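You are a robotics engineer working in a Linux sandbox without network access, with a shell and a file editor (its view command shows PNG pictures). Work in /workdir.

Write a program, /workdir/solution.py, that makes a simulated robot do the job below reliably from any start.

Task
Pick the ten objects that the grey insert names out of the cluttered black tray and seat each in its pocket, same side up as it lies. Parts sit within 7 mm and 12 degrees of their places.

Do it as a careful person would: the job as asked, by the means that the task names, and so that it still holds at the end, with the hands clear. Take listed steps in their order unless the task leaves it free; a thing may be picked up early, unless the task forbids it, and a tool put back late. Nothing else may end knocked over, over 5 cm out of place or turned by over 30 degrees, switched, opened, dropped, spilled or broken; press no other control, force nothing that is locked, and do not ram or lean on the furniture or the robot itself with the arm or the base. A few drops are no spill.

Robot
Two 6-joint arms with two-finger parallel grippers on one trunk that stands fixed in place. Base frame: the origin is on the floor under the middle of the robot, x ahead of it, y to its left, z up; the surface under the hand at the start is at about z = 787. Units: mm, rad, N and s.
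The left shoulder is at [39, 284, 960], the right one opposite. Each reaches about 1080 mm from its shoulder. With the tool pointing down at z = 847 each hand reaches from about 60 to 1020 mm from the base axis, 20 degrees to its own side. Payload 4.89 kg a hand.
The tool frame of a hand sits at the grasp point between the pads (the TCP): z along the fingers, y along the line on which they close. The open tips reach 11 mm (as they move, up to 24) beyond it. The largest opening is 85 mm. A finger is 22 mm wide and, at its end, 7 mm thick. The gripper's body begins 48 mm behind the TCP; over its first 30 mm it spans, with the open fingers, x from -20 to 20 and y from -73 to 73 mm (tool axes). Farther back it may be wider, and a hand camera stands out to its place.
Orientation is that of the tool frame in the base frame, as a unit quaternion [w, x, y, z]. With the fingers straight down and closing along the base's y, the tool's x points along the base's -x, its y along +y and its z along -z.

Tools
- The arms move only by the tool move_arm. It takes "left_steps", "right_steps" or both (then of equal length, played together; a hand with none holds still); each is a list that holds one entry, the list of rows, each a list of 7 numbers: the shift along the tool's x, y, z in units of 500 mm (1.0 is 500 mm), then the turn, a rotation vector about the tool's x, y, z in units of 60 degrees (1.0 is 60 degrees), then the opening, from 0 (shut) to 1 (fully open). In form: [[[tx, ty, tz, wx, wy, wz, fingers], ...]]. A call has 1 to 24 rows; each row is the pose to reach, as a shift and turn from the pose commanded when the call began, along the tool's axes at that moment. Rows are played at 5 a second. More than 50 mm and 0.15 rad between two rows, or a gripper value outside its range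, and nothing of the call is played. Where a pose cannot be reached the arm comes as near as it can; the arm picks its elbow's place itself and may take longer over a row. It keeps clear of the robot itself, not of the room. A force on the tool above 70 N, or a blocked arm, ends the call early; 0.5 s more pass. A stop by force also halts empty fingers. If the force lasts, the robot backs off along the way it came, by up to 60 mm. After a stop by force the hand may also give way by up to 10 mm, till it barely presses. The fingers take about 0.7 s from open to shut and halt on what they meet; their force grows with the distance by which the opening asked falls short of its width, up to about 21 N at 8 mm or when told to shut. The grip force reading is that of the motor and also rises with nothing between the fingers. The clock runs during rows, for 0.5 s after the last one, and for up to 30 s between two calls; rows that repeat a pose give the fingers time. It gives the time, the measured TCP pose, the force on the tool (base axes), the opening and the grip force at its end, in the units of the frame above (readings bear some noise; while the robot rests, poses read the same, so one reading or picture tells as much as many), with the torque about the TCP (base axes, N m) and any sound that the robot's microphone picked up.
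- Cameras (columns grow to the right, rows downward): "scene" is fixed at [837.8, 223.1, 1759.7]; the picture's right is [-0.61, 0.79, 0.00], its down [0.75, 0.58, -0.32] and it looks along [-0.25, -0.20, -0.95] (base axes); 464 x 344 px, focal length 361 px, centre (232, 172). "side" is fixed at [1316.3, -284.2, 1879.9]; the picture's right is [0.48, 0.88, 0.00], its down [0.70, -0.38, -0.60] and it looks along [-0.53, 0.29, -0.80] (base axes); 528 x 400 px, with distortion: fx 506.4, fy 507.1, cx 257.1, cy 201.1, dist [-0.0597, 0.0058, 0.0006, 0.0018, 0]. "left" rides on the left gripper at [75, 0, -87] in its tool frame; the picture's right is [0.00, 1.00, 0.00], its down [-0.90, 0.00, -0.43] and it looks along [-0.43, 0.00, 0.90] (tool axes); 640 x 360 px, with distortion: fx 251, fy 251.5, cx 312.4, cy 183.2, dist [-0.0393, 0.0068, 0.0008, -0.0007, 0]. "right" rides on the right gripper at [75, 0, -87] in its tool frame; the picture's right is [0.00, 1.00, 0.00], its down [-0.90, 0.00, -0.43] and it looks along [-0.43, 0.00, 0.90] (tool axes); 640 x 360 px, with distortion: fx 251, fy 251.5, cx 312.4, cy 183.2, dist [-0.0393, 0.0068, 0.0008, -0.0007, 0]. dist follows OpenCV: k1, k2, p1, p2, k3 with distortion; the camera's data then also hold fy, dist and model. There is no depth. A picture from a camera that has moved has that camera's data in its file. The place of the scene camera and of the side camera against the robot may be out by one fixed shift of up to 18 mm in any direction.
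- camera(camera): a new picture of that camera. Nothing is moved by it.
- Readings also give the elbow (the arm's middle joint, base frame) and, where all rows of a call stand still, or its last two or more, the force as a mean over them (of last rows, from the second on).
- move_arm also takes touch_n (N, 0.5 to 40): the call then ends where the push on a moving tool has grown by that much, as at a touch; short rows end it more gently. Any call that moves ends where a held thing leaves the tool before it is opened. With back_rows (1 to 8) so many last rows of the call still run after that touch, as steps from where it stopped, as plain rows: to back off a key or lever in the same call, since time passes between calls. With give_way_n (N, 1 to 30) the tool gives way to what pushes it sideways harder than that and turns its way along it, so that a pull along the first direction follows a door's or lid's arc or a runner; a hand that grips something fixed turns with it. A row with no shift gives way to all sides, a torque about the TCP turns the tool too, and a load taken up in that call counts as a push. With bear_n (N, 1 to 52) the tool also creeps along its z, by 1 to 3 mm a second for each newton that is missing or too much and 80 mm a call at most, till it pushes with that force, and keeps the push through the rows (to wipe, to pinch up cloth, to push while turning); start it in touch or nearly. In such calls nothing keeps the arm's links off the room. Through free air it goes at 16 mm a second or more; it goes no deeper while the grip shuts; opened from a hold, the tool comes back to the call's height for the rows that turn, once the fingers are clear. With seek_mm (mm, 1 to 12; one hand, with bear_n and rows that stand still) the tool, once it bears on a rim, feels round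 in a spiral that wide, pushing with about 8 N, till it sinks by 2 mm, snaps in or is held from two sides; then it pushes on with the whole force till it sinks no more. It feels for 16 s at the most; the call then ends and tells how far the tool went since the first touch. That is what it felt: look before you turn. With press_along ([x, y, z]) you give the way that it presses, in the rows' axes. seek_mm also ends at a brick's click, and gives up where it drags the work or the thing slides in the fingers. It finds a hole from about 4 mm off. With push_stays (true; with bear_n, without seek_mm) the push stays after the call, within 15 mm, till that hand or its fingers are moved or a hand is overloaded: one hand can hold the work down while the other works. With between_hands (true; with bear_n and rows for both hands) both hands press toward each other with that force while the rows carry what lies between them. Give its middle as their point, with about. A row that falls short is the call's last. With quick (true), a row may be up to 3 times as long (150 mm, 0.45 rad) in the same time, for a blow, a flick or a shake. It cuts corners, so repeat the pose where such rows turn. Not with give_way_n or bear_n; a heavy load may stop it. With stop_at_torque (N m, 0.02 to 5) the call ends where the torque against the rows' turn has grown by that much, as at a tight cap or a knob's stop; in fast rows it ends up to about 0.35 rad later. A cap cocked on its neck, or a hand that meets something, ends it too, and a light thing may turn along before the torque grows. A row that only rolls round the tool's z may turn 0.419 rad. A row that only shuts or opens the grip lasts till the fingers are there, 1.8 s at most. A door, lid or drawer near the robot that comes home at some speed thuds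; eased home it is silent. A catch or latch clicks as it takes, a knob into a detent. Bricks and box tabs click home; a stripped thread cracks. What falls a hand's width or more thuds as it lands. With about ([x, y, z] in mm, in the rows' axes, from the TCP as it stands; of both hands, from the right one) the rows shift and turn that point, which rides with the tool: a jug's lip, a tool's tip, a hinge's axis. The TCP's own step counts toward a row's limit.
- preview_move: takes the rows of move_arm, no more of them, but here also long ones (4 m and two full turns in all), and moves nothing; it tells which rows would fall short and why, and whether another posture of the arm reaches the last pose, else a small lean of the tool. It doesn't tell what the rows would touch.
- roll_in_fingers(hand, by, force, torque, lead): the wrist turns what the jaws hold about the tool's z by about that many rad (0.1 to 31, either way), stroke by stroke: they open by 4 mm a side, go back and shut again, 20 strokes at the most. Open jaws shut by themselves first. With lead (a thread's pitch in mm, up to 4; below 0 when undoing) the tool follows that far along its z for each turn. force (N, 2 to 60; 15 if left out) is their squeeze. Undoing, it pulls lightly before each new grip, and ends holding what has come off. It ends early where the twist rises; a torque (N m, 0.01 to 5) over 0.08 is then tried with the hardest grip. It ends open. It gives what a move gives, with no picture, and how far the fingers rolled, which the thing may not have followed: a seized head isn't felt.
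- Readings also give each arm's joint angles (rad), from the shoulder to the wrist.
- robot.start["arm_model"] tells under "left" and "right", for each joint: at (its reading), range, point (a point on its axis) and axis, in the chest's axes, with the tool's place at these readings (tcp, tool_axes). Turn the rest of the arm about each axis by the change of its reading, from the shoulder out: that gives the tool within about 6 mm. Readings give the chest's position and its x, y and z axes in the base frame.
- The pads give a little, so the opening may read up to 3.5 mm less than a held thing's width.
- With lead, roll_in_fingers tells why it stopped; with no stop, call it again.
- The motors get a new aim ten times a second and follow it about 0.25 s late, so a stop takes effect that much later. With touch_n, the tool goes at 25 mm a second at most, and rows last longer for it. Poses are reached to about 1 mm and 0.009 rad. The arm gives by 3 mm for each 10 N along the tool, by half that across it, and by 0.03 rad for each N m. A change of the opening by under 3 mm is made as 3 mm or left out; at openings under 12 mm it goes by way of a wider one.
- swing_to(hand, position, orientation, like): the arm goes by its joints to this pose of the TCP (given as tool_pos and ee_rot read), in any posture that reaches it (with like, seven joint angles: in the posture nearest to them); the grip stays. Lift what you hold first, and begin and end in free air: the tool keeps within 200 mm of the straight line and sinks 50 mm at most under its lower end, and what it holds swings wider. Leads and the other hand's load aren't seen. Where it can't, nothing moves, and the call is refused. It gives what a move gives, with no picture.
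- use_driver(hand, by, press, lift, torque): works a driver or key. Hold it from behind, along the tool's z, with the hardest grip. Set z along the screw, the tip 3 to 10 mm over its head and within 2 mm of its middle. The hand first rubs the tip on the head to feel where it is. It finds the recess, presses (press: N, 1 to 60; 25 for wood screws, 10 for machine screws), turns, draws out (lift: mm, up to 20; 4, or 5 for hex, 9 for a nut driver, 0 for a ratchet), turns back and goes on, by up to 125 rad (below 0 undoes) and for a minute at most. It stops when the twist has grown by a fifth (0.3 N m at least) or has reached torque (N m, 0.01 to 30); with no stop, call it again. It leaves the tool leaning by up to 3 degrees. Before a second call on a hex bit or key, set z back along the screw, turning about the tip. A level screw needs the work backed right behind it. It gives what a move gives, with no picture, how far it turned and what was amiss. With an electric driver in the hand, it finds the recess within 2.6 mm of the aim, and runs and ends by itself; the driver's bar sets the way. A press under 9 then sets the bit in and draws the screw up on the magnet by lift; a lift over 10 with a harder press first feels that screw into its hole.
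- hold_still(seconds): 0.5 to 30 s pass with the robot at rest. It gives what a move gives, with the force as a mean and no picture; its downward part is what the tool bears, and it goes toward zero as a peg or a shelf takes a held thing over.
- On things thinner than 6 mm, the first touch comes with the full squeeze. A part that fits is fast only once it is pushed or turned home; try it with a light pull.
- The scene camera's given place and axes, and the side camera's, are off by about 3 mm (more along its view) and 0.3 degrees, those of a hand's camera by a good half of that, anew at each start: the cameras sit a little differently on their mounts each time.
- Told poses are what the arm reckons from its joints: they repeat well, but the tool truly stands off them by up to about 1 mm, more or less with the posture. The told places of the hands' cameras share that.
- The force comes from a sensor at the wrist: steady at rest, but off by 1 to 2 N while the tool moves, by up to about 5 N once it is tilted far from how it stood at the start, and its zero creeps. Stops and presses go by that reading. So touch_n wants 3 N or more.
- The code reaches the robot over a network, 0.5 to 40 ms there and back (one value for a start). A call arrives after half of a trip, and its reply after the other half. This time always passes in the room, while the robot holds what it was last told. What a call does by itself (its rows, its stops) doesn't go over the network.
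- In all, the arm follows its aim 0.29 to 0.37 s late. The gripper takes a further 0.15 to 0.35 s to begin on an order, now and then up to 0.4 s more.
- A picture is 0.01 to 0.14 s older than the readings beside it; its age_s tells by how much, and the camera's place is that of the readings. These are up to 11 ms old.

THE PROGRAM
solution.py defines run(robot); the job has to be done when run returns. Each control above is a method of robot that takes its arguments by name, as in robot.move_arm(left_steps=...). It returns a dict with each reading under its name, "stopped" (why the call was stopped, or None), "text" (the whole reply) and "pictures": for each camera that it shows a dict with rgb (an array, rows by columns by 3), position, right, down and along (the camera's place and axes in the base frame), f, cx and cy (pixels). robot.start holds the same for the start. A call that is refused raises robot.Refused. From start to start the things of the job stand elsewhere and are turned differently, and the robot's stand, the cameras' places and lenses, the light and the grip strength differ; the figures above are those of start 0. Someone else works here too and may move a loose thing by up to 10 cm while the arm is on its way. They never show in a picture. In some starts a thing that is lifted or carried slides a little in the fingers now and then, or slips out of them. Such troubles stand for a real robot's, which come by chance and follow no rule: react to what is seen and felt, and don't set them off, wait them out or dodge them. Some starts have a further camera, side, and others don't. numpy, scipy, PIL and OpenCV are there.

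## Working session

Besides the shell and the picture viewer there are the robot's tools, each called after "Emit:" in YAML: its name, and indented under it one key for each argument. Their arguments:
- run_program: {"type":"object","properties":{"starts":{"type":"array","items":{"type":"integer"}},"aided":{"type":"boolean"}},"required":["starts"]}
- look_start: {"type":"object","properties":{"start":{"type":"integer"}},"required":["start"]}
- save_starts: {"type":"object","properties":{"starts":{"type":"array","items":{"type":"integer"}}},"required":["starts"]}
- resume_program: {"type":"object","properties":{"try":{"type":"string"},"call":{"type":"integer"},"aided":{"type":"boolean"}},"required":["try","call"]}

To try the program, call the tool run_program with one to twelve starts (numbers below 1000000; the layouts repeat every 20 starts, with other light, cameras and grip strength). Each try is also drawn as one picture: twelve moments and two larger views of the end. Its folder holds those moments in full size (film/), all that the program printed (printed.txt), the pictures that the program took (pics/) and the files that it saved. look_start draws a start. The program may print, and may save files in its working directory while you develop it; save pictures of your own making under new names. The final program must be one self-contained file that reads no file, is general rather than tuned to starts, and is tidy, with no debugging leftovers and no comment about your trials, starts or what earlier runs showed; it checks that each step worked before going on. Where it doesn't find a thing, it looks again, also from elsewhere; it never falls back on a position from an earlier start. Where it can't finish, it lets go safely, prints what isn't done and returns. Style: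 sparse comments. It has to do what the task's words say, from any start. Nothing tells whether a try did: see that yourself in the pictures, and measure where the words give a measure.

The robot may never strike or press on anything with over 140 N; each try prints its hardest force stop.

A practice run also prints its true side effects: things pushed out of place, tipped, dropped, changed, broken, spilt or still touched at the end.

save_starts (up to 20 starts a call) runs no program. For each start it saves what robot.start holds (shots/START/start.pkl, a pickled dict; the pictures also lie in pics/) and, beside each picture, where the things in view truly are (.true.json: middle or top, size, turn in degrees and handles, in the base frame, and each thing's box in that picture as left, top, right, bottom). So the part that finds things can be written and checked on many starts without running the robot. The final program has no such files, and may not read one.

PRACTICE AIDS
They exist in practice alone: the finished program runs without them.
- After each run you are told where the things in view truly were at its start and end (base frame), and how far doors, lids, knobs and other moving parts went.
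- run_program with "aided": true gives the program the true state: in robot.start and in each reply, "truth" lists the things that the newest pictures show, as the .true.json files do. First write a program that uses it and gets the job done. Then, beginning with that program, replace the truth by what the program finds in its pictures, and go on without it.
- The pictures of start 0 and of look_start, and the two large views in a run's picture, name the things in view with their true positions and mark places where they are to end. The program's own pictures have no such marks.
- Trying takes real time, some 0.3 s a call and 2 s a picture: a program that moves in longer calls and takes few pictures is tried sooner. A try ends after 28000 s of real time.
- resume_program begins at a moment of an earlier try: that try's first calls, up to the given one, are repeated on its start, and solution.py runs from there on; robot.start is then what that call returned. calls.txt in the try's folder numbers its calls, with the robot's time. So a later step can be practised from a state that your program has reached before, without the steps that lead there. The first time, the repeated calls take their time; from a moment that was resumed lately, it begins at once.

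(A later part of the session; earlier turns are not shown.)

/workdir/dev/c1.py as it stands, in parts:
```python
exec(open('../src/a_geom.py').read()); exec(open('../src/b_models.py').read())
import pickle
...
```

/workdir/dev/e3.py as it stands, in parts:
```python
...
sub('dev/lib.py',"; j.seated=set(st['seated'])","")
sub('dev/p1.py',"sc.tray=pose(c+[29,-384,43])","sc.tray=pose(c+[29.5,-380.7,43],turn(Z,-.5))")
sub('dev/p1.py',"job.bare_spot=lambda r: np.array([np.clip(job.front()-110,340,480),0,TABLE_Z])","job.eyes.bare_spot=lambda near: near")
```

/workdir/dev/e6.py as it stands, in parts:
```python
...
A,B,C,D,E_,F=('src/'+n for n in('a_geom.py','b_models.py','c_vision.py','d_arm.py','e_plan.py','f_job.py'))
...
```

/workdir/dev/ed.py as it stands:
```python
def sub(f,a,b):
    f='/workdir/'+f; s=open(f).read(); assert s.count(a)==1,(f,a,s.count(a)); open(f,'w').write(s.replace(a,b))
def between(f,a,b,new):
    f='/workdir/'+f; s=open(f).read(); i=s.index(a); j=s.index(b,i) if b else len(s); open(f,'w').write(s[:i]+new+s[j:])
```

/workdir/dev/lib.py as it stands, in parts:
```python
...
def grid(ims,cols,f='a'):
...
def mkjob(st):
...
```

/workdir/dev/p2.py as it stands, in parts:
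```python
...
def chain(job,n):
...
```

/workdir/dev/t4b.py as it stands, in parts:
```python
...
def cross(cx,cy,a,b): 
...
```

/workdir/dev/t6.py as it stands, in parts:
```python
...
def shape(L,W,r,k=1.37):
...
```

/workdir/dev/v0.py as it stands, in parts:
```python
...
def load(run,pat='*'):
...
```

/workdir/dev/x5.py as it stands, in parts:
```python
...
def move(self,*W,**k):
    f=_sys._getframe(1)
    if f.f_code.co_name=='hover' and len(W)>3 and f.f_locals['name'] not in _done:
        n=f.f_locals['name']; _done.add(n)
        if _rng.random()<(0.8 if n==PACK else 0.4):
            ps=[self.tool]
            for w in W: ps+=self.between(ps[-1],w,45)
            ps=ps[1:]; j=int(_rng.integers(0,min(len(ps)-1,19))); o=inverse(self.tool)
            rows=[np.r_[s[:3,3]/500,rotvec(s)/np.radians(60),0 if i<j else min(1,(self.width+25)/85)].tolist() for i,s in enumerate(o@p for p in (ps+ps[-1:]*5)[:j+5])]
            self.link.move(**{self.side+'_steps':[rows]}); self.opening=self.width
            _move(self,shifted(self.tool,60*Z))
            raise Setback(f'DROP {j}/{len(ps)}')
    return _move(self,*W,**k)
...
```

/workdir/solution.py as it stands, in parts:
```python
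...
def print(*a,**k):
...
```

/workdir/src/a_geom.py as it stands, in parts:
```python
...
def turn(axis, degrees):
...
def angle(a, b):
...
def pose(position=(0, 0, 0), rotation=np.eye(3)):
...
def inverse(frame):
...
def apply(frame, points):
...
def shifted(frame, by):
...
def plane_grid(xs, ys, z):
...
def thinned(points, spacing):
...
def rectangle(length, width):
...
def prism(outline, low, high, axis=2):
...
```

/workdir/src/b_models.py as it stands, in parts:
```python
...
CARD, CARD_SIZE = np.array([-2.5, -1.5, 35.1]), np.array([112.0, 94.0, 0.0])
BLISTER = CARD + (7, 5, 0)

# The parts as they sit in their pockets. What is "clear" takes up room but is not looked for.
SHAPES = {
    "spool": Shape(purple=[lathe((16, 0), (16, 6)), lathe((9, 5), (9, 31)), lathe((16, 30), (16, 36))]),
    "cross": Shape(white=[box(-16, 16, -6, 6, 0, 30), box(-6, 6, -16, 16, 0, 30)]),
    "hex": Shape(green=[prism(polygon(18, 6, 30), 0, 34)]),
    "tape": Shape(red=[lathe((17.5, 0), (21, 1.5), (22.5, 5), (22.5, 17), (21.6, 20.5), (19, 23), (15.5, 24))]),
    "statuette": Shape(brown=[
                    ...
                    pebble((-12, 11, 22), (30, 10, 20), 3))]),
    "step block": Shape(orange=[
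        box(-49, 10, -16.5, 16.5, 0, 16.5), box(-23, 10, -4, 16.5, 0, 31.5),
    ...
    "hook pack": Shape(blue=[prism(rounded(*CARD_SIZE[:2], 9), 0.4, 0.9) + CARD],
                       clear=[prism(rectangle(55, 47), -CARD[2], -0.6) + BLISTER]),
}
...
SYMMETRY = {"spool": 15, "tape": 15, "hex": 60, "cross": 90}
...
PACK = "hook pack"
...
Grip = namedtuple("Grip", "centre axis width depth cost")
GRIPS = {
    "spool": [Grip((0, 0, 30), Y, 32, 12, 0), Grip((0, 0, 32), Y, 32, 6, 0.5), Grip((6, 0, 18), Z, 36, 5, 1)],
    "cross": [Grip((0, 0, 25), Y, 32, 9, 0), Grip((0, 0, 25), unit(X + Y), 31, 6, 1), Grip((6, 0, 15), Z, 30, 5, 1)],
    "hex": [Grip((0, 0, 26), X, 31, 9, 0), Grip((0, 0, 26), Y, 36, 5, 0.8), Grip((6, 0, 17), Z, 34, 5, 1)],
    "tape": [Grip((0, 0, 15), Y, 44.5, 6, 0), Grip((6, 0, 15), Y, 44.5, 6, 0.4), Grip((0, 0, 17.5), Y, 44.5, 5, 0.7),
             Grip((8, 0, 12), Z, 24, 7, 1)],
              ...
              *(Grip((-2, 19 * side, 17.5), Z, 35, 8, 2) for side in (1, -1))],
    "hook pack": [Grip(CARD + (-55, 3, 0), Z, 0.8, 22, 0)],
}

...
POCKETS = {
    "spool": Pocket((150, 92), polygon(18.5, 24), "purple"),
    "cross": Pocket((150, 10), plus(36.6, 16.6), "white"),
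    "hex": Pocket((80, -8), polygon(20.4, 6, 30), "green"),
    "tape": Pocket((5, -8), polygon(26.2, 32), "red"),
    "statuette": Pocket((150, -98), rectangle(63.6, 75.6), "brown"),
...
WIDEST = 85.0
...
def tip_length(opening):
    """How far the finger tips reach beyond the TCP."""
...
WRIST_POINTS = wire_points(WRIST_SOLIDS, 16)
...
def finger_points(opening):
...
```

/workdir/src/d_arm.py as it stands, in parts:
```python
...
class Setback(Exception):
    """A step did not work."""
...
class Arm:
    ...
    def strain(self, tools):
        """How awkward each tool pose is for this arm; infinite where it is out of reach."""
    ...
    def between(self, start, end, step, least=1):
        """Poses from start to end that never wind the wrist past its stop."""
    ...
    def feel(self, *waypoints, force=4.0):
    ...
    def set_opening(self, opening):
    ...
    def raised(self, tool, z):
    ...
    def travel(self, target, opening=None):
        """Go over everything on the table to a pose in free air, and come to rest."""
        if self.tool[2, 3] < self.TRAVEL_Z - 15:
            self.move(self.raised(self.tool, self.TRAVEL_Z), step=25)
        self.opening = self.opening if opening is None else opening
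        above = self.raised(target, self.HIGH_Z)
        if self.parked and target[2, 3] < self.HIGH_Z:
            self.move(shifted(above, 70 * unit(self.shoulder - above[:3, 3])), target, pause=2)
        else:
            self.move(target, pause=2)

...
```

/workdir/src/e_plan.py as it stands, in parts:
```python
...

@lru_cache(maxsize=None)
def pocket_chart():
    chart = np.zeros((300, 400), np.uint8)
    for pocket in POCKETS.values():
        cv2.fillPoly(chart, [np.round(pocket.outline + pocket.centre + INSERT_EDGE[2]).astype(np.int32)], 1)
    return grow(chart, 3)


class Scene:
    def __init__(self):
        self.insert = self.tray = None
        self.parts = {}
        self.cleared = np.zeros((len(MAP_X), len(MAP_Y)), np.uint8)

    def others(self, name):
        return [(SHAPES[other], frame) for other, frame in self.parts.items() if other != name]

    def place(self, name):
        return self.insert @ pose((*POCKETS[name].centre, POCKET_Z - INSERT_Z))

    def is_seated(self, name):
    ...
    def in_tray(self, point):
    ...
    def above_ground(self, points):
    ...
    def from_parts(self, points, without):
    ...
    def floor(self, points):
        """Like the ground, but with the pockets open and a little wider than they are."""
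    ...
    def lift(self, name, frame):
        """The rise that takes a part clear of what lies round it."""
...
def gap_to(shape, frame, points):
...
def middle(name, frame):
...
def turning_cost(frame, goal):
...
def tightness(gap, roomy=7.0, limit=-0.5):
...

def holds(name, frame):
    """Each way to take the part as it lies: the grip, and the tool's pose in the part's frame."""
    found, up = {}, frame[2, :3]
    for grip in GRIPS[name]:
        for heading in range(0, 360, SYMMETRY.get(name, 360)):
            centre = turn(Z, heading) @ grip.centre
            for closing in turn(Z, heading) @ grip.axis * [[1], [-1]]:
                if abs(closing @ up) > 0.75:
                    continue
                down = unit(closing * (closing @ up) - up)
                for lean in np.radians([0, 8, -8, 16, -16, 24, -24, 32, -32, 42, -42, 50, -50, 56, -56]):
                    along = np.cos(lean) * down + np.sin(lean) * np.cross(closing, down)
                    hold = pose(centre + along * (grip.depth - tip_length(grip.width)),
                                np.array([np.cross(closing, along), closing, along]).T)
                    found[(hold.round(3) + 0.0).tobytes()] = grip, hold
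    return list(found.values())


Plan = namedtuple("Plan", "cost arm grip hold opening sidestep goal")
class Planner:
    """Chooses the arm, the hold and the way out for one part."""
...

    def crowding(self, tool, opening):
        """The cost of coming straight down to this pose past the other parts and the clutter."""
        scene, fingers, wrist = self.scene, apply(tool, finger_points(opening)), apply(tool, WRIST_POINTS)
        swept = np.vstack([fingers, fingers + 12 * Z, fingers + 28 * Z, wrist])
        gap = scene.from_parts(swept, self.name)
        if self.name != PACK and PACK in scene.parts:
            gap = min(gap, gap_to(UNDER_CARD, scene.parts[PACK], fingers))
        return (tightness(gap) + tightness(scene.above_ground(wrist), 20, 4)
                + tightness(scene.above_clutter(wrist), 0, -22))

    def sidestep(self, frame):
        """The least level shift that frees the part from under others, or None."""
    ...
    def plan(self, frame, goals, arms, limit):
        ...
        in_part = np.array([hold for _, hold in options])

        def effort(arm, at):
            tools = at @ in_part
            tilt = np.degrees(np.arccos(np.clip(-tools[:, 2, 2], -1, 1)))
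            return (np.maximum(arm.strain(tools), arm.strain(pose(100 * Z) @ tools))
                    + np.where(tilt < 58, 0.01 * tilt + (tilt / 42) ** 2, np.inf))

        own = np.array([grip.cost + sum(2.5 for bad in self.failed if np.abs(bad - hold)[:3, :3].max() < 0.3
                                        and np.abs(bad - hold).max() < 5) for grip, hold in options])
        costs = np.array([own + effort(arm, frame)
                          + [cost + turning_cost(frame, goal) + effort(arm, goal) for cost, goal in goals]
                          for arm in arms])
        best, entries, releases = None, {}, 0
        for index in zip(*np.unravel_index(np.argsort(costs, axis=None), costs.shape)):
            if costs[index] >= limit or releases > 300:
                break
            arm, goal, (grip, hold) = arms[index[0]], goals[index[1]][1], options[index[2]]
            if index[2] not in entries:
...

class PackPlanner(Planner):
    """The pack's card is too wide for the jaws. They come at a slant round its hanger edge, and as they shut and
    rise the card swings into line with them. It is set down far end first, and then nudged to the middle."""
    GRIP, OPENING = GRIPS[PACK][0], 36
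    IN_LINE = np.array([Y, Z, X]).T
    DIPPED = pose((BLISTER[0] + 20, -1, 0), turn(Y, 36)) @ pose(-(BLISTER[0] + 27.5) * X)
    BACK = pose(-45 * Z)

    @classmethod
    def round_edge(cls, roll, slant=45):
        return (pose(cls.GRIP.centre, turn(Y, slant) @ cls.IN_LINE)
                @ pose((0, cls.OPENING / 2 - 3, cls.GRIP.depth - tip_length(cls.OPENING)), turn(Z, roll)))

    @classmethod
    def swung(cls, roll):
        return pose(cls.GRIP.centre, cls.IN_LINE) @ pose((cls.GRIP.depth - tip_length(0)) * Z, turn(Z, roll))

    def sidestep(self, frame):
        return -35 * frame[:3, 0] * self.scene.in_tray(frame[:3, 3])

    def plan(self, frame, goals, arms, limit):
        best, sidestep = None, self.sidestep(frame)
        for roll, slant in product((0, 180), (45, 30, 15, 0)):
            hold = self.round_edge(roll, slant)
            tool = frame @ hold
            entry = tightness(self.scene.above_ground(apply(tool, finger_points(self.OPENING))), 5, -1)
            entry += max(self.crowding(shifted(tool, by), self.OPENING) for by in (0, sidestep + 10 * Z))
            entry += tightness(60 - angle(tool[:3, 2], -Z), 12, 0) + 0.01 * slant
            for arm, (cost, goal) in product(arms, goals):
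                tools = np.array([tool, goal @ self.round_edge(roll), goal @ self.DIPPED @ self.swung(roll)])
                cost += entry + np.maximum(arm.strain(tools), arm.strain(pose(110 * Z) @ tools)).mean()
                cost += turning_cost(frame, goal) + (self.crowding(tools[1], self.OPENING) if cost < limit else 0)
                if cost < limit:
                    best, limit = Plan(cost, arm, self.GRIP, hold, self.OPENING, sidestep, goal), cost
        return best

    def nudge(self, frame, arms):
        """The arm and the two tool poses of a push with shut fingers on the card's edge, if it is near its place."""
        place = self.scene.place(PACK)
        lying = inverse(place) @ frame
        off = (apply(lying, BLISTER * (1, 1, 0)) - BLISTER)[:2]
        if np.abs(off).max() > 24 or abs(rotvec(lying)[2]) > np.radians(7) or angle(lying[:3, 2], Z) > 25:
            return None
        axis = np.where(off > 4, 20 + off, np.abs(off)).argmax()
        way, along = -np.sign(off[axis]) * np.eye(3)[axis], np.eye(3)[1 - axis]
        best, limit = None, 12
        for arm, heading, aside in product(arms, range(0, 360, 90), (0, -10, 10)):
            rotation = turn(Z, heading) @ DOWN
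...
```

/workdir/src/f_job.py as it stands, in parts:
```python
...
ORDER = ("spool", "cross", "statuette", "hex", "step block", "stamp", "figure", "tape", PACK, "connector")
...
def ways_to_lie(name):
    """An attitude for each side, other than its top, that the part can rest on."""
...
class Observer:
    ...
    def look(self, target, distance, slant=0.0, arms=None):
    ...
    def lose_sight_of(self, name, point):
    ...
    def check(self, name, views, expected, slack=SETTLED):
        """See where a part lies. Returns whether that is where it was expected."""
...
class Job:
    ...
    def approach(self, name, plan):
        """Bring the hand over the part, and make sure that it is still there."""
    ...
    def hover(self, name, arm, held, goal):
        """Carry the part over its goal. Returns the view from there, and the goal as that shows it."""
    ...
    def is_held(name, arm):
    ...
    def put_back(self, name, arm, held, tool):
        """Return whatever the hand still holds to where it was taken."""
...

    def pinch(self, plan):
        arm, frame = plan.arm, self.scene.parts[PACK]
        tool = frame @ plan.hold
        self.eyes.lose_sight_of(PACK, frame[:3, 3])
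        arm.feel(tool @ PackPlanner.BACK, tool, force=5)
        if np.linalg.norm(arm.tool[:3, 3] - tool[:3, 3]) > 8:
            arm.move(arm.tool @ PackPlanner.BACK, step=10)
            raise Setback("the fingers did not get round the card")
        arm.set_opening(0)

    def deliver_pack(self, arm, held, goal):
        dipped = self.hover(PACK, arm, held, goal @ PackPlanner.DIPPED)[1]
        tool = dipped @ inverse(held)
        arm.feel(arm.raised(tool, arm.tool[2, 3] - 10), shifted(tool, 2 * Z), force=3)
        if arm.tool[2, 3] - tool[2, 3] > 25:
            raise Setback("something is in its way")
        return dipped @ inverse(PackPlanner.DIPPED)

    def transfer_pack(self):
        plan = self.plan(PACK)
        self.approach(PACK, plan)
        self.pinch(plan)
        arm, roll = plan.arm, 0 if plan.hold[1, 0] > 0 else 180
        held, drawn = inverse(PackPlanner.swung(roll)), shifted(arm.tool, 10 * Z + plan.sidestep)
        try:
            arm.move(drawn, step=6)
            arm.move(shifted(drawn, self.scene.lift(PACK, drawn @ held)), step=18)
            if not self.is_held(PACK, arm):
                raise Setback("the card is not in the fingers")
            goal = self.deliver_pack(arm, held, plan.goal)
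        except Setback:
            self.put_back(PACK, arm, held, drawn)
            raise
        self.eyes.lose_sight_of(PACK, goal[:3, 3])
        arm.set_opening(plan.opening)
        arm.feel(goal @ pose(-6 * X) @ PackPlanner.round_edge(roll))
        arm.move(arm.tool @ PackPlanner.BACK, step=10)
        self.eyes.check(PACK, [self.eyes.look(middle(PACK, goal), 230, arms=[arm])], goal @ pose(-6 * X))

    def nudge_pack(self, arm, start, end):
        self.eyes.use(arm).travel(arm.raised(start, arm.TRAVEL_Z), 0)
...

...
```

```bash
cd /workdir && cp -r src src_bak18 && cd dev && cat > e30.py <<'EOF'
from ed import *
sub('src/b_models.py','BLISTER = CARD + (7, 5, 0)\n','BLISTER, BLISTER_SIZE = CARD + (7, 5, 0), np.array([55.0, 47.0, 0.0])\n')
sub('src/b_models.py','prism(rectangle(55, 47), -CARD[2], -0.6)','prism(rectangle(*BLISTER_SIZE[:2]), -CARD[2], -0.6)')
sub('src/b_models.py','''    "hook pack": [Grip(CARD + (-55, 3, 0), Z, 0.8, 22, 0)],
''','''    # For the pack, the axis points in from the edge of its card.
    "hook pack": [Grip(CARD + edge + aside * np.cross(Z, inward), inward, 0.8, depth, cost + abs(aside) / 15)
                  for edge, inward, depth, cost in (((-55, 3, 0), X, 22, 0), ((6, -46, 0), Y, 19, 1),
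                                                    ((55, 3, 0), -X, 15, 2), ((6, 46, 0), -Y, 13, 2.5))
                  for aside in (0, -14, 14, -28, 28)],
''')
between('src/e_plan.py','class PackPlanner','    def nudge(','''class PackPlanner(Planner):
    """The pack's card is too wide for the jaws. They come at a slant round one of its edges, and as they shut and
    rise the card swings into line with them. It is set down far end first, and then nudged to the middle."""
    BACK, DIP = pose(-45 * Z), 36

    @staticmethod
    def at_edge(grip, slant):
        across = np.cross(Z, grip.axis)
        return pose(grip.centre, turn(across, slant) @ np.array([across, Z, grip.axis]).T)

    @classmethod
    def round_edge(cls, grip, roll, slant=45):
        opening = grip.depth + 14
        return cls.at_edge(grip, slant) @ pose((0, opening / 2 - 3, grip.depth - tip_length(opening)), turn(Z, roll))

    @classmethod
    def swung(cls, grip, roll):
        return cls.at_edge(grip, 0) @ pose((grip.depth - tip_length(0)) * Z, turn(Z, roll))

    @staticmethod
    def landing(grip, dip=0):
        """The pack's pose from its goal, with the far edge of the blister short of the pocket's wall."""
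        foot = BLISTER * (1, 1, 0) + grip.axis * BLISTER_SIZE / 2
        to_wall = ((POCKETS[PACK].outline - foot[:2]) @ grip.axis[:2]).max()
        return pose(foot + (to_wall - 14.3) * grip.axis - Y, turn(np.cross(Z, grip.axis), dip)) @ pose(-foot)

    def entry(self, frame, grip, hold):
        """The cost of reaching round the edge, and how far the pack is then drawn out of the clutter."""
        tool, opening = frame @ hold, grip.depth + 14

        def hindrance(at):
            fingers = apply(at, finger_points(opening))
            return tightness(self.scene.above_ground(fingers), 5, -1) + self.crowding(at, opening)

        cost, draw = max(hindrance(tool), hindrance(tool @ self.BACK)), -35 * frame[:3, :3] @ grip.axis
        if cost == np.inf or not self.scene.in_tray(frame[:3, 3]):
            return cost, 0 * draw
        drawn = max(cost, hindrance(shifted(tool, draw + 10 * Z)))
        return (drawn, draw) if drawn < cost + 3 else (cost + 3, 0 * draw)

    def plan(self, frame, goals, arms, limit):
        best = None
        for grip, roll, slant in product(GRIPS[PACK], (0, 180), (45, 30, 15, 0)):
            hold, opening = self.round_edge(grip, roll, slant), grip.depth + 14
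            tool = frame @ hold
            own = self.doubt(grip, hold) + tightness(60 - angle(tool[:3, 2], -Z), 12, 0) + 0.01 * slant
            entry, draw = self.entry(frame, grip, hold) if own < limit else (np.inf, None)
            if own + entry >= limit:
                continue
            flat = self.landing(grip) @ self.round_edge(grip, roll)
            dipped = self.landing(grip, self.DIP) @ self.swung(grip, roll)
            for arm, (cost, goal) in product(arms, goals):
                tools = np.array([tool, goal @ flat, goal @ dipped])
                cost += own + entry + np.maximum(arm.strain(tools), arm.strain(pose(110 * Z) @ tools)).mean()
                cost += turning_cost(frame, goal) + (self.crowding(tools[1], opening) if cost < limit else 0)
                if cost < limit:
                    best, limit = Plan(cost, arm, grip, hold, opening, draw, goal), cost
        return best

''')
sub('src/e_plan.py','''        own = np.array([grip.cost + sum(2.5 for bad in self.failed if np.abs(bad - hold)[:3, :3].max() < 0.3
                                        and np.abs(bad - hold).max() < 5) for grip, hold in options])
''','''        own = np.array([self.doubt(grip, hold) for grip, hold in options])
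''')
sub('src/e_plan.py','''    def crowding(self, tool, opening):''','''    def doubt(self, grip, hold):
        """The grip's own cost, and more for each time that a hold like this has failed."""
        differences = [np.abs(bad - hold) for bad in self.failed]
        return grip.cost + sum(2.5 for apart in differences if apart[:3, :3].max() < 0.3 and apart.max() < 5)

    def crowding(self, tool, opening):''')
between('src/f_job.py','    def pinch(','    def nudge_pack(','''    def pinch(self, plan):
        arm, frame = plan.arm, self.scene.parts[PACK]
        tool = frame @ plan.hold
        self.eyes.lose_sight_of(PACK, frame[:3, 3])
        self.failed_holds[PACK].append(plan.hold)
        arm.feel(tool @ PackPlanner.BACK, tool, force=5)
        if np.linalg.norm(arm.tool[:3, 3] - tool[:3, 3]) > 0.36 * plan.grip.depth:
            arm.move(arm.tool @ PackPlanner.BACK, step=10)
            raise Setback("the fingers did not get round the card")
        arm.set_opening(0)

    def deliver_pack(self, plan, held):
        arm, landing = plan.arm, PackPlanner.landing(plan.grip, PackPlanner.DIP)
        dipped = self.hover(PACK, arm, held, plan.goal @ landing)[1]
        tool = dipped @ inverse(held)
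        arm.feel(arm.raised(tool, arm.tool[2, 3] - 10), shifted(tool, 2 * Z), force=3)
        if arm.tool[2, 3] - tool[2, 3] > 25:
            raise Setback("something is in its way")
        return dipped @ inverse(landing) @ PackPlanner.landing(plan.grip) @ pose(1.5 * plan.grip.axis)

    def transfer_pack(self):
        plan = self.plan(PACK)
        self.approach(PACK, plan)
        self.pinch(plan)
        arm, roll = plan.arm, 0 if plan.hold[2, 1] > 0 else 180
        held, drawn = inverse(PackPlanner.swung(plan.grip, roll)), shifted(arm.tool, 10 * Z + plan.sidestep)
        try:
            arm.move(drawn, step=6)
            arm.move(shifted(drawn, self.scene.lift(PACK, drawn @ held)), step=18)
            if not self.is_held(PACK, arm):
                raise Setback("the card is not in the fingers")
            self.failed_holds[PACK].clear()
            landed = self.deliver_pack(plan, held)
        except Setback:
            self.put_back(PACK, arm, held, drawn)
            raise
        self.eyes.lose_sight_of(PACK, landed[:3, 3])
        arm.set_opening(plan.opening)
        arm.feel(landed @ PackPlanner.round_edge(plan.grip, roll))
        arm.move(arm.tool @ PackPlanner.BACK, step=10)
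        self.eyes.check(PACK, [self.eyes.look(middle(PACK, landed), 230, arms=[arm])], landed)

''')
sub('src/d_arm.py','self.opening = self.opening if opening is None else opening','self.opening = self.opening if opening is None else min(opening, WIDEST)')
sub('dev/x5.py','self.opening=self.width','self.opening=min(self.width,85)')
EOF
python e30.py && cat p1.py && cat > p4.py <<'EOF'
from p2 import *
for run,n,ins,tray,parts,f,t in pickle.load(open(sys.argv[1],'rb')):
    job=mkjob(dict(insert=ins,tray=tray,parts=parts)); job.eyes.bare_spot=lambda near:near; job.scene.parts[n]=f.frame
    print(run[-3:],n[:6],apply(inverse(ins),middle(n,f.frame)).round().astype(int),f.frame[2,:3].round(1),f.frame[:3,0].round(1),chain(job,n),flush=True)
EOF
timeout 500 python p4.py stuck_018.pkl
```

```text
from lib import *
class R: start={}
def mk(s):
    T=truth(s); T3=truth(3); job=Job(R); sc=job.scene; c=np.array(T['kit insert']['centre'][:2]+[819.]); sc.insert=pose(c); sc.tray=pose(c+[29.5,-380.7,43],turn(Z,-.5))
    sc.parts={n:shifted(tpose(n,T3[N[n]]),c-[690,170,819]) for n in SHAPES}
    job.eyes.bare_spot=lambda near: near
    return job
def show(job,n):
    sc=job.scene
    for k in range(4):
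        t=time.time(); F=sc.parts[n]
        try: p=job.plan(n)
        except Setback as e: print(n,e,round(time.time()-t,1)); break
        tl=F@p.hold; l,h=p.arm.lean_and_heading(tl); l2,h2=p.arm.lean_and_heading(p.goal@p.hold); st=sc.beyond_insert(p.goal[:3,3])>0
        print(f'{n:11s} {p.cost:.1f} {p.arm.side:5s} grip{[g is p.grip for g in GRIPS[n]].index(True)} tilt {np.degrees(np.linalg.norm(l)):.0f}>{np.degrees(np.linalg.norm(l2)):.0f} yaw {np.degrees(h):.0f}>{np.degrees(h2):.0f} op {p.opening} side {p.sidestep[:2].round()} gnd {sc.above_ground(apply(tl,finger_points(p.opening))):.1f} {time.time()-t:.1f}s',f'STAGE up {p.goal[2,:3].round(1)}' if st else '')
        sc.parts[n]=p.goal
        if not st: break
    sc.parts[n]=sc.place(n)
if __name__=='__main__':
  for s in map(int,sys.argv[1:]):
    job=mk(s); print('--',s,job.scene.insert[:2,3])
    for n in ORDER: show(job,n)
102 hook p [-51 -35  18] [-0. -0.  1.] [ 1.  -0.3 -0. ]  [4.5 l g16 45>45] 3s
103 step b [-138  -59   13] [-0.4 -0.9  0.2] [ 0.9  0.1 -0.4]  STUCK 3s
103 hook p [-102 -422    2] [ 0. -0.  1.] [ 0.9 -0.5  0. ]  [2.2 r g5 45>45] 0s
104 hook p [-120 -419    2] [ 0. -0.  1.] [ 1.  -0.3  0. ]  [3.1 l g15 45>45] 0s
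105 hook p [ -60 -111   23] [0.  0.7 0.7] [ 1. -0.  0.]  [5.1 l g15 46>90 up0] [1.0 l g0 45>45] 2s
```

```bash
cd /workdir/dev && cat > p5.py <<'EOF'
from p2 import *
def why(job,n):
    sc=job.scene; F=sc.parts[n]; P=Planner(sc,n); print('sidestep',P.sidestep(F), 'lying',sc.from_parts(apply(F,SHAPES[n].skin),n), list(sc.parts))
    for g,h in holds(n,F):
        t=F@h; tilt=angle(t[:3,2],-Z); st=[float(a.strain(t)) for a in job.arms]
        if tilt>58 or min(st)==np.inf: continue
        op=round(g.width+8); fi=apply(t,finger_points(op))
        print([g is x for x in GRIPS[n]].index(True),f'tilt {tilt:.0f} strain {min(st):.1f} gnd {sc.above_ground(fi):.1f} floor {(fi[:,2]-sc.floor(fi)).min():.1f} self {gap_to(SHAPES[n],F,np.vstack([fi,apply(t,WRIST_POINTS)])):.1f} crowd {P.crowding(t,op):.1f}',P.entry(F,g,h))
if __name__=='__main__':
  for run,n,ins,tray,parts,f,t in pickle.load(open('stuck_018.pkl','rb')):
    if n!='step block': continue
    job=mkjob(dict(insert=ins,tray=tray,parts=parts)); job.eyes.bare_spot=lambda near:near; job.scene.parts[n]=f.frame
    why(job,n)
EOF
timeout 300 python p5.py; timeout 280 python p1.py 2 3 5 | grep -E "^--|pack"
```

```text
sidestep [0. 0. 0.] lying 24.0 ['figure', 'hook pack', 'connector', 'tape', 'stamp', 'spool', 'cross', 'statuette', 'hex', 'step block']
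3 tilt 26 strain 0.2 gnd -3.8 floor -3.8 self -1.0 crowd 0.0 (np.float32(inf), 57)
3 tilt 27 strain 0.2 gnd -5.1 floor -2.3 self -0.6 crowd 0.0 (np.float32(inf), 57)
3 tilt 27 strain 0.2 gnd -5.1 floor -5.1 self -1.3 crowd 0.0 (np.float32(inf), 57)
3 tilt 30 strain 0.2 gnd -6.3 floor -2.6 self -0.7 crowd 0.0 (np.float32(inf), 57)
3 tilt 30 strain 0.2 gnd -6.3 floor -6.3 self -1.4 crowd 0.0 (np.float32(inf), 57)
3 tilt 35 strain 0.2 gnd -7.3 floor -2.2 self -0.7 crowd 0.0 (np.float32(inf), 57)
3 tilt 35 strain 0.2 gnd -7.3 floor -2.2 self -1.3 crowd 0.0 (np.float32(inf), 57)
3 tilt 40 strain 0.1 gnd -8.1 floor -3.2 self -1.4 crowd 0.0 (np.float32(inf), 57)
3 tilt 40 strain 0.3 gnd -8.1 floor -3.2 self -1.2 crowd 0.0 (np.float32(inf), 57)
3 tilt 48 strain 0.1 gnd -8.9 floor -0.1 self -1.9 crowd 0.0 (np.float32(inf), 57)
3 tilt 48 strain 0.3 gnd -8.9 floor -4.4 self -0.6 crowd 0.5 (np.float32(inf), 57)
3 tilt 55 strain 0.1 gnd -9.3 floor -0.9 self -2.0 crowd 2.0 (np.float32(inf), 57)
3 tilt 55 strain 0.3 gnd -9.3 floor -5.2 self 0.1 crowd inf (np.float32(inf), 57)
3 tilt 26 strain 0.2 gnd -3.8 floor -3.8 self -1.0 crowd 0.0 (np.float32(inf), 57)
3 tilt 27 strain 0.4 gnd -5.1 floor -5.1 self -1.3 crowd 0.0 (np.float32(inf), 57)
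3 tilt 27 strain 0.2 gnd -5.1 floor -2.3 self -0.6 crowd 0.0 (np.float32(inf), 57)
3 tilt 30 strain 0.4 gnd -6.3 floor -6.3 self -1.4 crowd 0.0 (np.float32(inf), 57)
3 tilt 30 strain 0.2 gnd -6.3 floor -2.6 self -0.7 crowd 0.0 (np.float32(inf), 57)
3 tilt 35 strain 0.4 gnd -7.3 floor -2.2 self -1.3 crowd 0.0 (np.float32(inf), 57)
3 tilt 35 strain 0.2 gnd -7.3 floor -2.2 self -0.7 crowd 0.0 (np.float32(inf), 57)
3 tilt 40 strain 0.3 gnd -8.1 floor -3.2 self -1.2 crowd 0.0 (np.float32(inf), 57)
3 tilt 40 strain 0.2 gnd -8.1 floor -3.2 self -1.4 crowd inf (np.float32(inf), 57)
3 tilt 48 strain 0.3 gnd -8.9 floor -4.4 self -0.6 crowd 0.0 (np.float32(inf), 57)
3 tilt 48 strain 0.2 gnd -8.9 floor -0.1 self -1.9 crowd inf (np.float32(inf), 57)
3 tilt 55 strain 0.3 gnd -9.3 floor -5.2 self 0.1 crowd 0.0 (np.float32(inf), 57)
3 tilt 55 strain 0.2 gnd -9.3 floor -0.9 self -2.0 crowd inf (np.float32(inf), 57)
4 tilt 26 strain 0.2 gnd -4.3 floor -4.3 self -5.9 crowd 0.0 (inf, 22)
4 tilt 27 strain 0.2 gnd -5.6 floor -2.8 self -5.9 crowd 0.0 (inf, 22)
4 tilt 27 strain 0.2 gnd -5.6 floor -5.6 self -5.8 crowd 0.0 (inf, 22)
4 tilt 30 strain 0.2 gnd -6.8 floor -1.4 self -5.9 crowd 0.0 (inf, 22)
4 tilt 30 strain 0.2 gnd -6.8 floor -6.8 self -5.6 crowd 0.0 (inf, 22)
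4 tilt 35 strain 0.2 gnd -7.9 floor 0.1 self -5.9 crowd 0.0 (inf, 22)
4 tilt 35 strain 0.2 gnd -7.9 floor -1.7 self -5.0 crowd 0.0 (inf, 22)
4 tilt 40 strain 0.1 gnd -8.9 floor 1.6 self -5.8 crowd 0.0 (inf, 22)
4 tilt 40 strain 0.3 gnd -8.9 floor -3.1 self -5.8 crowd 0.0 (inf, 22)
4 tilt 48 strain 0.1 gnd -9.8 floor 3.2 self -6.0 crowd 1.3 (inf, 22)
4 tilt 48 strain 0.3 gnd -9.8 floor -4.7 self -5.7 crowd 1.5 (inf, 22)
4 tilt 55 strain 0.1 gnd -10.3 floor 2.7 self -5.9 crowd inf (inf, 22)
4 tilt 55 strain 0.3 gnd -10.3 floor -5.9 self -5.9 crowd inf (inf, 22)
4 tilt 26 strain 0.2 gnd -4.3 floor -4.3 self -5.9 crowd 0.0 (inf, 22)
4 tilt 27 strain 0.1 gnd -5.6 floor -5.6 self -5.8 crowd 0.0 (inf, 22)
4 tilt 27 strain 0.2 gnd -5.6 floor -2.8 self -5.9 crowd 0.0 (inf, 22)
4 tilt 30 strain 0.4 gnd -6.8 floor -6.8 self -5.6 crowd 0.0 (inf, 22)
4 tilt 30 strain 0.2 gnd -6.8 floor -1.4 self -5.9 crowd 0.0 (inf, 22)
4 tilt 35 strain 0.4 gnd -7.9 floor -1.7 self -5.0 crowd 0.0 (inf, 22)
4 tilt 35 strain 0.2 gnd -7.9 floor 0.1 self -5.9 crowd inf (inf, 22)
4 tilt 40 strain 0.3 gnd -8.9 floor -3.1 self -5.8 crowd 0.0 (inf, 22)
4 tilt 40 strain 0.2 gnd -8.9 floor 1.6 self -5.8 crowd inf (inf, 22)
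4 tilt 48 strain 0.3 gnd -9.8 floor -4.7 self -5.7 crowd 0.0 (inf, 22)
4 tilt 48 strain 0.2 gnd -9.8 floor 3.2 self -6.0 crowd inf (inf, 22)
4 tilt 55 strain 0.3 gnd -10.3 floor -5.9 self -5.9 crowd 0.0 (inf, 22)
4 tilt 55 strain 0.2 gnd -10.3 floor 2.7 self -5.9 crowd inf (inf, 22)
-- 2 [890. 270.]
hook pack   1.1 left  grip0 tilt 45>45 yaw 61>90 op 36 side [-31.  17.] gnd 12.5 0.0s 
-- 3 [690. 170.]
hook pack   0.9 right grip0 tilt 45>45 yaw 61>90 op 36 side [-31.  17.] gnd 12.5 0.0s 
-- 5 [897. 367.]
hook pack   1.1 left  grip0 tilt 45>45 yaw 61>90 op 36 side [-31.  17.] gnd 12.5 0.0s 
```

```bash
cd /workdir/dev && timeout 560 python p2.py d | cut -c1-170
```

```text
121 spool [ 55 -46  18] [ 0. -0.  1.]  [0.8 l g0 16>16] 1s
123 spool [ 30 -83   5] [ 0. -0.  1.]  [0.1 l g0 0>0] 0s
124 spool [92  5 18] [ 0. -0.  1.]  [1.1 l g0 16>16] 0s
130 spool [108  29  18] [ 0. -0.  1.]  [0.0 l g0 0>0] 0s
131 spool [  17 -111    3] [-0.4  0.9  0. ]  [10.2 l g2 0>0 up90] [7.2 r g1 43>48 up0] [2.4 l g0 16>16] 10s
139 spool [ -96 -263    2] [0. 0. 1.]  [0.2 l g0 0>0] 0s
120 cross [-123 -226   32] [-0. -0.  1.]  [0.3 l g0 8>8] 0s
121 cross [ 46 -81   2] [ 0. -0.  1.]  [1.5 l g0 16>16] 0s
131 cross [132  -4  15] [ 0. -0.  1.]  [0.9 l g0 16>16] 0s
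120 statue [ 223 -115   12] [-0.9 -0.  -0.4]  STUCK 2s
123 statue [227 -82  13] [-0.9 -0.  -0.4]  [13.6 l g2 24>42 up97] [5.0 r g0 50>47] 5s
130 statue [  71 -238   28] [-0. -0.  1.]  [0.8 l g0 16>16] 0s
131 statue [161 -73  23] [-0.9 -0.3 -0.1]  [9.5 l g0 19>1 up97] [5.0 l g0 50>47] 6s
139 statue [  65 -269   10] [ 0.   1.  -0.2]  [11.0 r g5 0>0 up104] [7.2 l g1 56>48] 6s
123 hex [ 16 -88   3] [ 1. -0.  0.]  [7.3 l g2 0>0 up90] [5.0 r g1 50>40] 2s
124 hex [ -62 -219    0] [1. 0. 0.]  [8.2 l g2 8>8 up90] [5.4 l g1 50>40] 2s
129 hex [ 14 -96   4] [0. 0. 1.]  [0.3 l g0 0>0] 0s
130 hex [-125 -327    0] [ 1. -0.  0.]  STUCK 2s
131 hex [ -91 -268    0] [1. 0. 0.]  [7.6 l g1 32>58] 1s
120 step b [-182 -330   16] [ 0.5  0.6 -0.7]  STUCK 3s
121 step b [-110 -312    1] [0. 1. 0.]  [15.5 r g4 8>8 up90] [8.8 l g4 32>58 up0] [0.0 l g0 0>0] 8s
123 step b [-124  -39   16] [-0.1 -0.9  0.4]  [6.3 l g3 32>36] 3s
124 step b [-125 -474   23] [0.  0.7 0.7]  [5.9 r g3 16>28 up0] [0.0 l g0 0>0] 1s
131 step b [-134 -247    6] [ 0.2 -1.  -0.2]  [12.3 r g3 14>4 up90] [7.6 l g3 42>48] 10s
139 step b [-145 -456   35] [-0.   1.   0.1]  [8.4 r g4 32>54 up0] [0.1 l g0 0>0] 0s
120 stamp [-109 -488    2] [ 0. -0.  1.]  [1.3 l g1 8>8] 0s
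121 stamp [ 17 -95  27] [0.7 0.  0.7]  [2.3 l g0 42>2] 0s
123 stamp [  33 -107   20] [-0.1 -0.8 -0.5]  [12.6 l g4 51>44 up90] [4.8 r g0 56>34] 4s
129 stamp [ -83 -427   32] [-0.1  0.2  1. ]  [1.3 l g0 21>21] 0s
131 stamp [-123 -461   16] [ 0.4 -0.   0.9]  [1.4 l g1 24>1] 0s
120 figure [ -72 -269   25] [-0.2 -0.2 -0.9]  STUCK 1s
121 tape [ -48 -392   -4] [ 0. -0.  1.]  [1.1 l g0 8>8] 0s
123 tape [-167 -252   -4] [-0. -0.  1.]  [0.2 l g0 0>0] 0s
130 tape [ 8 -5  9] [-0.8 -0.5 -0.3]  [6.4 l g1 16>23 up67] [3.4 r g0 42>25] 10s
139 tape [ -95 -227    3] [-0.   0.4  0.9]  [0.9 l g0 20>1] 0s
121 hook p [ -18 -191   50] [0.1 0.7 0.7]  [3.0 l g15 46>90] 0s
130 hook p [  -9 -224   13] [-0.4  0.   0.9]  [0.7 r g0 37>60] 0s
131 hook p [ -69 -431    7] [0.  0.1 1. ]  [3.3 l g15 42>45] 0s
120 connec [ -32 -495   12] [-0.2 -1.   0. ]  [9.9 r g3 8>7 up85] [6.8 l g4 42>43] 9s
121 connec [-177   18   25] [ 0. -0.  1.]  [0.2 l g0 0>0] 0s
124 connec [-350 -164  -16] [-0.  -1.   0.1]  [6.6 l g4 42>43] 3s
129 connec [-113 -486    9] [ 0. -0.  1.]  [1.5 l g0 8>8] 0s
130 connec [-249 -454   24] [ 0.6  0.3 -0.7]  [10.3 r g0 16>49 up90] [5.6 l g2 50>40] 8s
131 connec [-273 -129  -15] [ 0.  1. -0.]  [10.7 l g3 1>0 up90] [8.6 r g4 32>58 up0] [0.2 l g0 0>0] 5s
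139 connec [-313 -114  -15] [-0.  -1.   0.1]  [7.1 l g4 42>43] 2s
```

```bash
cd /workdir/dev && cat > p6.py <<'EOF'
from p5 import *
out=pickle.load(open('stuck_018.pkl','rb'))[1:2]
for e in pickle.load(open('dropfits0.pkl','rb'))+pickle.load(open('dropfits1.pkl','rb')):
    run,n,ins,tray,parts,f,t=e
    if (run[-3:],n) in (('120','statuette'),('130','hex'),('120','step block'),('120','figure')): out.append(e)
pickle.dump(out,open('stuck_all.pkl','wb'))
ims=[]
for run,n,ins,tray,parts,f,t in out:
    job=mkjob(dict(insert=ins,tray=tray,parts=parts)); sc=job.scene; sc.parts[n]=f.frame
    c=middle(n,f.frame); g=plane_grid(c[0]+np.arange(-100,100,.6),c[1]+np.arange(-100,100,.6),0)
    h=sc.floor(g.reshape(-1,3)).reshape(g.shape[:2]); im=cv2.cvtColor(np.clip((h-780)*2.5,0,255).astype(np.uint8),cv2.COLOR_GRAY2BGR)
    for m,F in sc.parts.items():
        P=apply(F,SHAPES[m].inner); P=P[np.argsort(P[:,2])]
        for p in P[(abs(P-c)[:,:2]<100).all(1)]:
            v=int(np.clip((p[2]-780)*2.8,0,255)); cv2.circle(im,(int((p[1]-c[1]+100)/.6),int((p[0]-c[0]+100)/.6)),2,(0,v,v) if m==n else (v,v//2,0),-1)
    ims.append(im[::-1,::-1]); print(n,Planner(sc,n).sidestep(f.frame),sc.from_parts(apply(f.frame,SHAPES[n].skin),n))
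grid(ims,3)
for n in ORDER: print(n,[w[2].round(1).tolist() for w in ways_to_lie(n)])
EOF
timeout 300 python p6.py
```

```text
step block [0. 0. 0.] 24.0
statuette [0. 0. 0.] 24.0
hex [0. 0. 0.] 5.2724376
step block [0. 0. 0.] -1.1405642
figure [0. 0. 0.] 24.0
spool [[0.0, 0.0, 1.0], [-0.4, 0.9, 0.0]]
cross [[0.0, 0.0, 1.0], [-0.7, 0.7, 0.0], [0.0, 1.0, 0.0]]
statuette [[0.0, 0.0, 1.0], [-1.0, 0.0, -0.1], [0.9, 0.0, -0.3], [0.0, -1.0, -0.2], [-0.0, 1.0, -0.2]]
hex [[0.0, 0.0, 1.0], [1.0, 0.0, 0.0]]
step block [[0.0, 0.0, 1.0], [-0.0, 1.0, 0.0], [-0.0, -1.0, 0.0], [-0.4, -0.9, 0.0], [0.7, 0.0, -0.7], [0.0, -0.4, -0.9], [-1.0, 0.0, 0.0]]
stamp [[0.0, 0.0, 1.0], [-0.0, 1.0, 0.0], [-0.0, -1.0, 0.0], [-1.0, 0.0, 0.0], [1.0, -0.0, 0.0]]
figure [[0.0, 0.0, 1.0], [0.3, -1.0, 0.0], [0.3, 1.0, 0.0], [1.0, 0.0, 0.0]]
tape [[0.0, 0.0, 1.0], [-0.8, -0.6, 0.0], [-0.6, -0.7, 0.4]]
hook pack [[0.0, 0.0, 1.0], [-0.0, -0.9, 0.5], [-0.9, 0.0, 0.5]]
connector [[0.0, 0.0, 1.0], [0.0, 1.0, 0.0], [-0.0, -1.0, 0.1], [-1.0, 0.0, 0.0], [-0.9, 0.0, -0.4], [1.0, 0.1, 0.0]]
```

View /workdir/view/a.png

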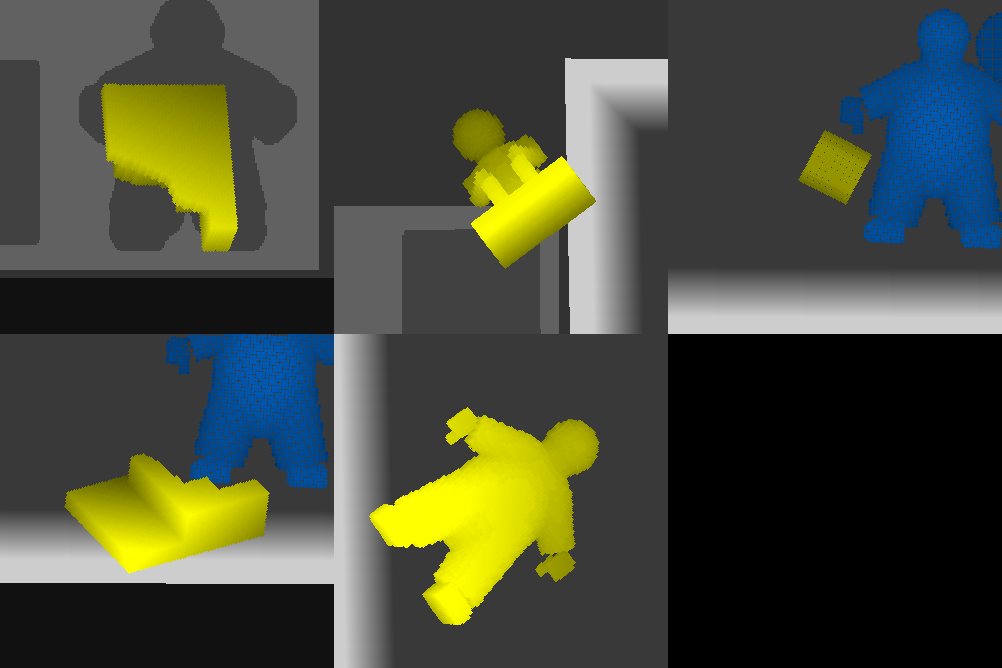

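```bash
cd /workdir/dev && cat > e31.py <<'EOF'
from ed import *
sub('src/e_plan.py','''def holds(name, frame):
    """Each way to take the part as it lies: the grip, and the tool's pose in the part's frame."""
    found, up = {}, frame[2, :3]
    for grip in GRIPS[name]:
''','''@lru_cache(maxsize=None)
def spare_grips(name):
    """Poorer grips, on any two faces that the pads can lie on."""
    inner, grips = SHAPES[name].inner, []
    for axis in () if name in SYMMETRY else (X, Y, Z):
        along, across = inner @ axis, inner * (1 - axis)
        for spot in thinned(across, 14):
            spot = across[np.linalg.norm(across - spot, axis=1) < 12].mean(0)
            tip, pad = (along[np.linalg.norm(across - spot, axis=1) < radius] for radius in (4, 11))
            if len(tip) and np.ptp(pad) < min(np.ptp(tip) + 3, 75):
                centre = spot + axis * (pad.min() + pad.max()) / 2
                grips.append(Grip(centre, axis, np.ptp(pad) + 2, 6, 6 + np.linalg.norm(centre - inner.mean(0)) / 15))
    return grips


def holds(name, frame, grips):
    """Each way to take the part as it lies: the grip, and the tool's pose in the part's frame."""
    found, up = {}, frame[2, :3]
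    for grip in grips:
''')
sub('src/e_plan.py','''    def plan(self, frame, goals, arms, limit):
        """The cheapest way to one of the (cost, pose) goals, if any costs less than the limit."""
        sidestep, options = self.sidestep(frame), holds(self.name, frame)
''','''    def plan(self, frame, goals, arms, limit):
        """The cheapest way to one of the (cost, pose) goals, if any costs less than the limit."""
        spare = spare_grips(self.name) if frame is self.scene.parts[self.name] else []
        sidestep, options = self.sidestep(frame), holds(self.name, frame, GRIPS[self.name] + spare)
''')
sub('dev/p2.py','[g is p.grip for g in GRIPS[n]]','[g is p.grip for g in GRIPS[n]+spare_grips(n)]')
sub('dev/p1.py','[g is p.grip for g in GRIPS[n]]','[g is p.grip for g in GRIPS[n]+spare_grips(n)]')
sub('dev/p5.py','holds(n,F)','holds(n,F,GRIPS[n])')
EOF
python e31.py; python - <<'EOF'
from lib import *
for n in ORDER:
    t=time.time(); g=spare_grips(n); print(n,len(g),[sum(x.axis is a for x in g) for a in (X,Y,Z)],round(time.time()-t,1))
for run,n,ins,tray,parts,f,t in pickle.load(open('stuck_all.pkl','rb')): print(n,f.support,t and (t['centre'],t['tilt']))
EOF
timeout 500 python p4.py stuck_all.pkl
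```

```text
spool 0 [0, 0, 0] 0.0
cross 0 [0, 0, 0] 0.0
statuette 45 [21, 20, 4] 0.5
hex 0 [0, 0, 0] 0.0
step block 59 [7, 36, 16] 0.2
stamp 54 [9, 18, 27] 0.2
figure 37 [1, 4, 32] 1.3
tape 0 [0, 0, 0] 0.0
hook pack 47 [12, 15, 20] 0.1
connector 45 [0, 25, 20] 0.3
step block 0.7822622098723082 None
statuette 0.7151933901105826 ([1013.0, 205.0, 832.0], 115)
hex 0.8569813412604146 ([615.0, -157.0, 819.0], 90)
step block 0.8508219275100537 ([609.0, -11.0, 836.0], 131)
figure 0.6840426173870857 ([718.0, 50.0, 844.0], 161)
103 step b [-138  -59   13] [-0.4 -0.9  0.2] [ 0.9  0.1 -0.4]  [14.7 l g56 34>32 up90] [4.4 r g0 42>48] 23s
120 statue [ 223 -115   12] [-0.9 -0.  -0.4] [-0.3 -0.3 -0.9]  [18.1 l g52 48>42 up97] [5.0 l g0 50>47] 8s
130 hex [-125 -327    0] [ 1. -0.  0.] [0. 0. 1.]  STUCK 2s
120 step b [-182 -330   16] [ 0.5  0.6 -0.7] [-0.2  0.8  0.5]  [19.7 l g57 44>23 up90] [8.8 l g4 42>48] 13s
120 figure [ -72 -269   25] [-0.2 -0.2 -0.9] [ 0.6 -0.8 -0.2]  STUCK 1s
```

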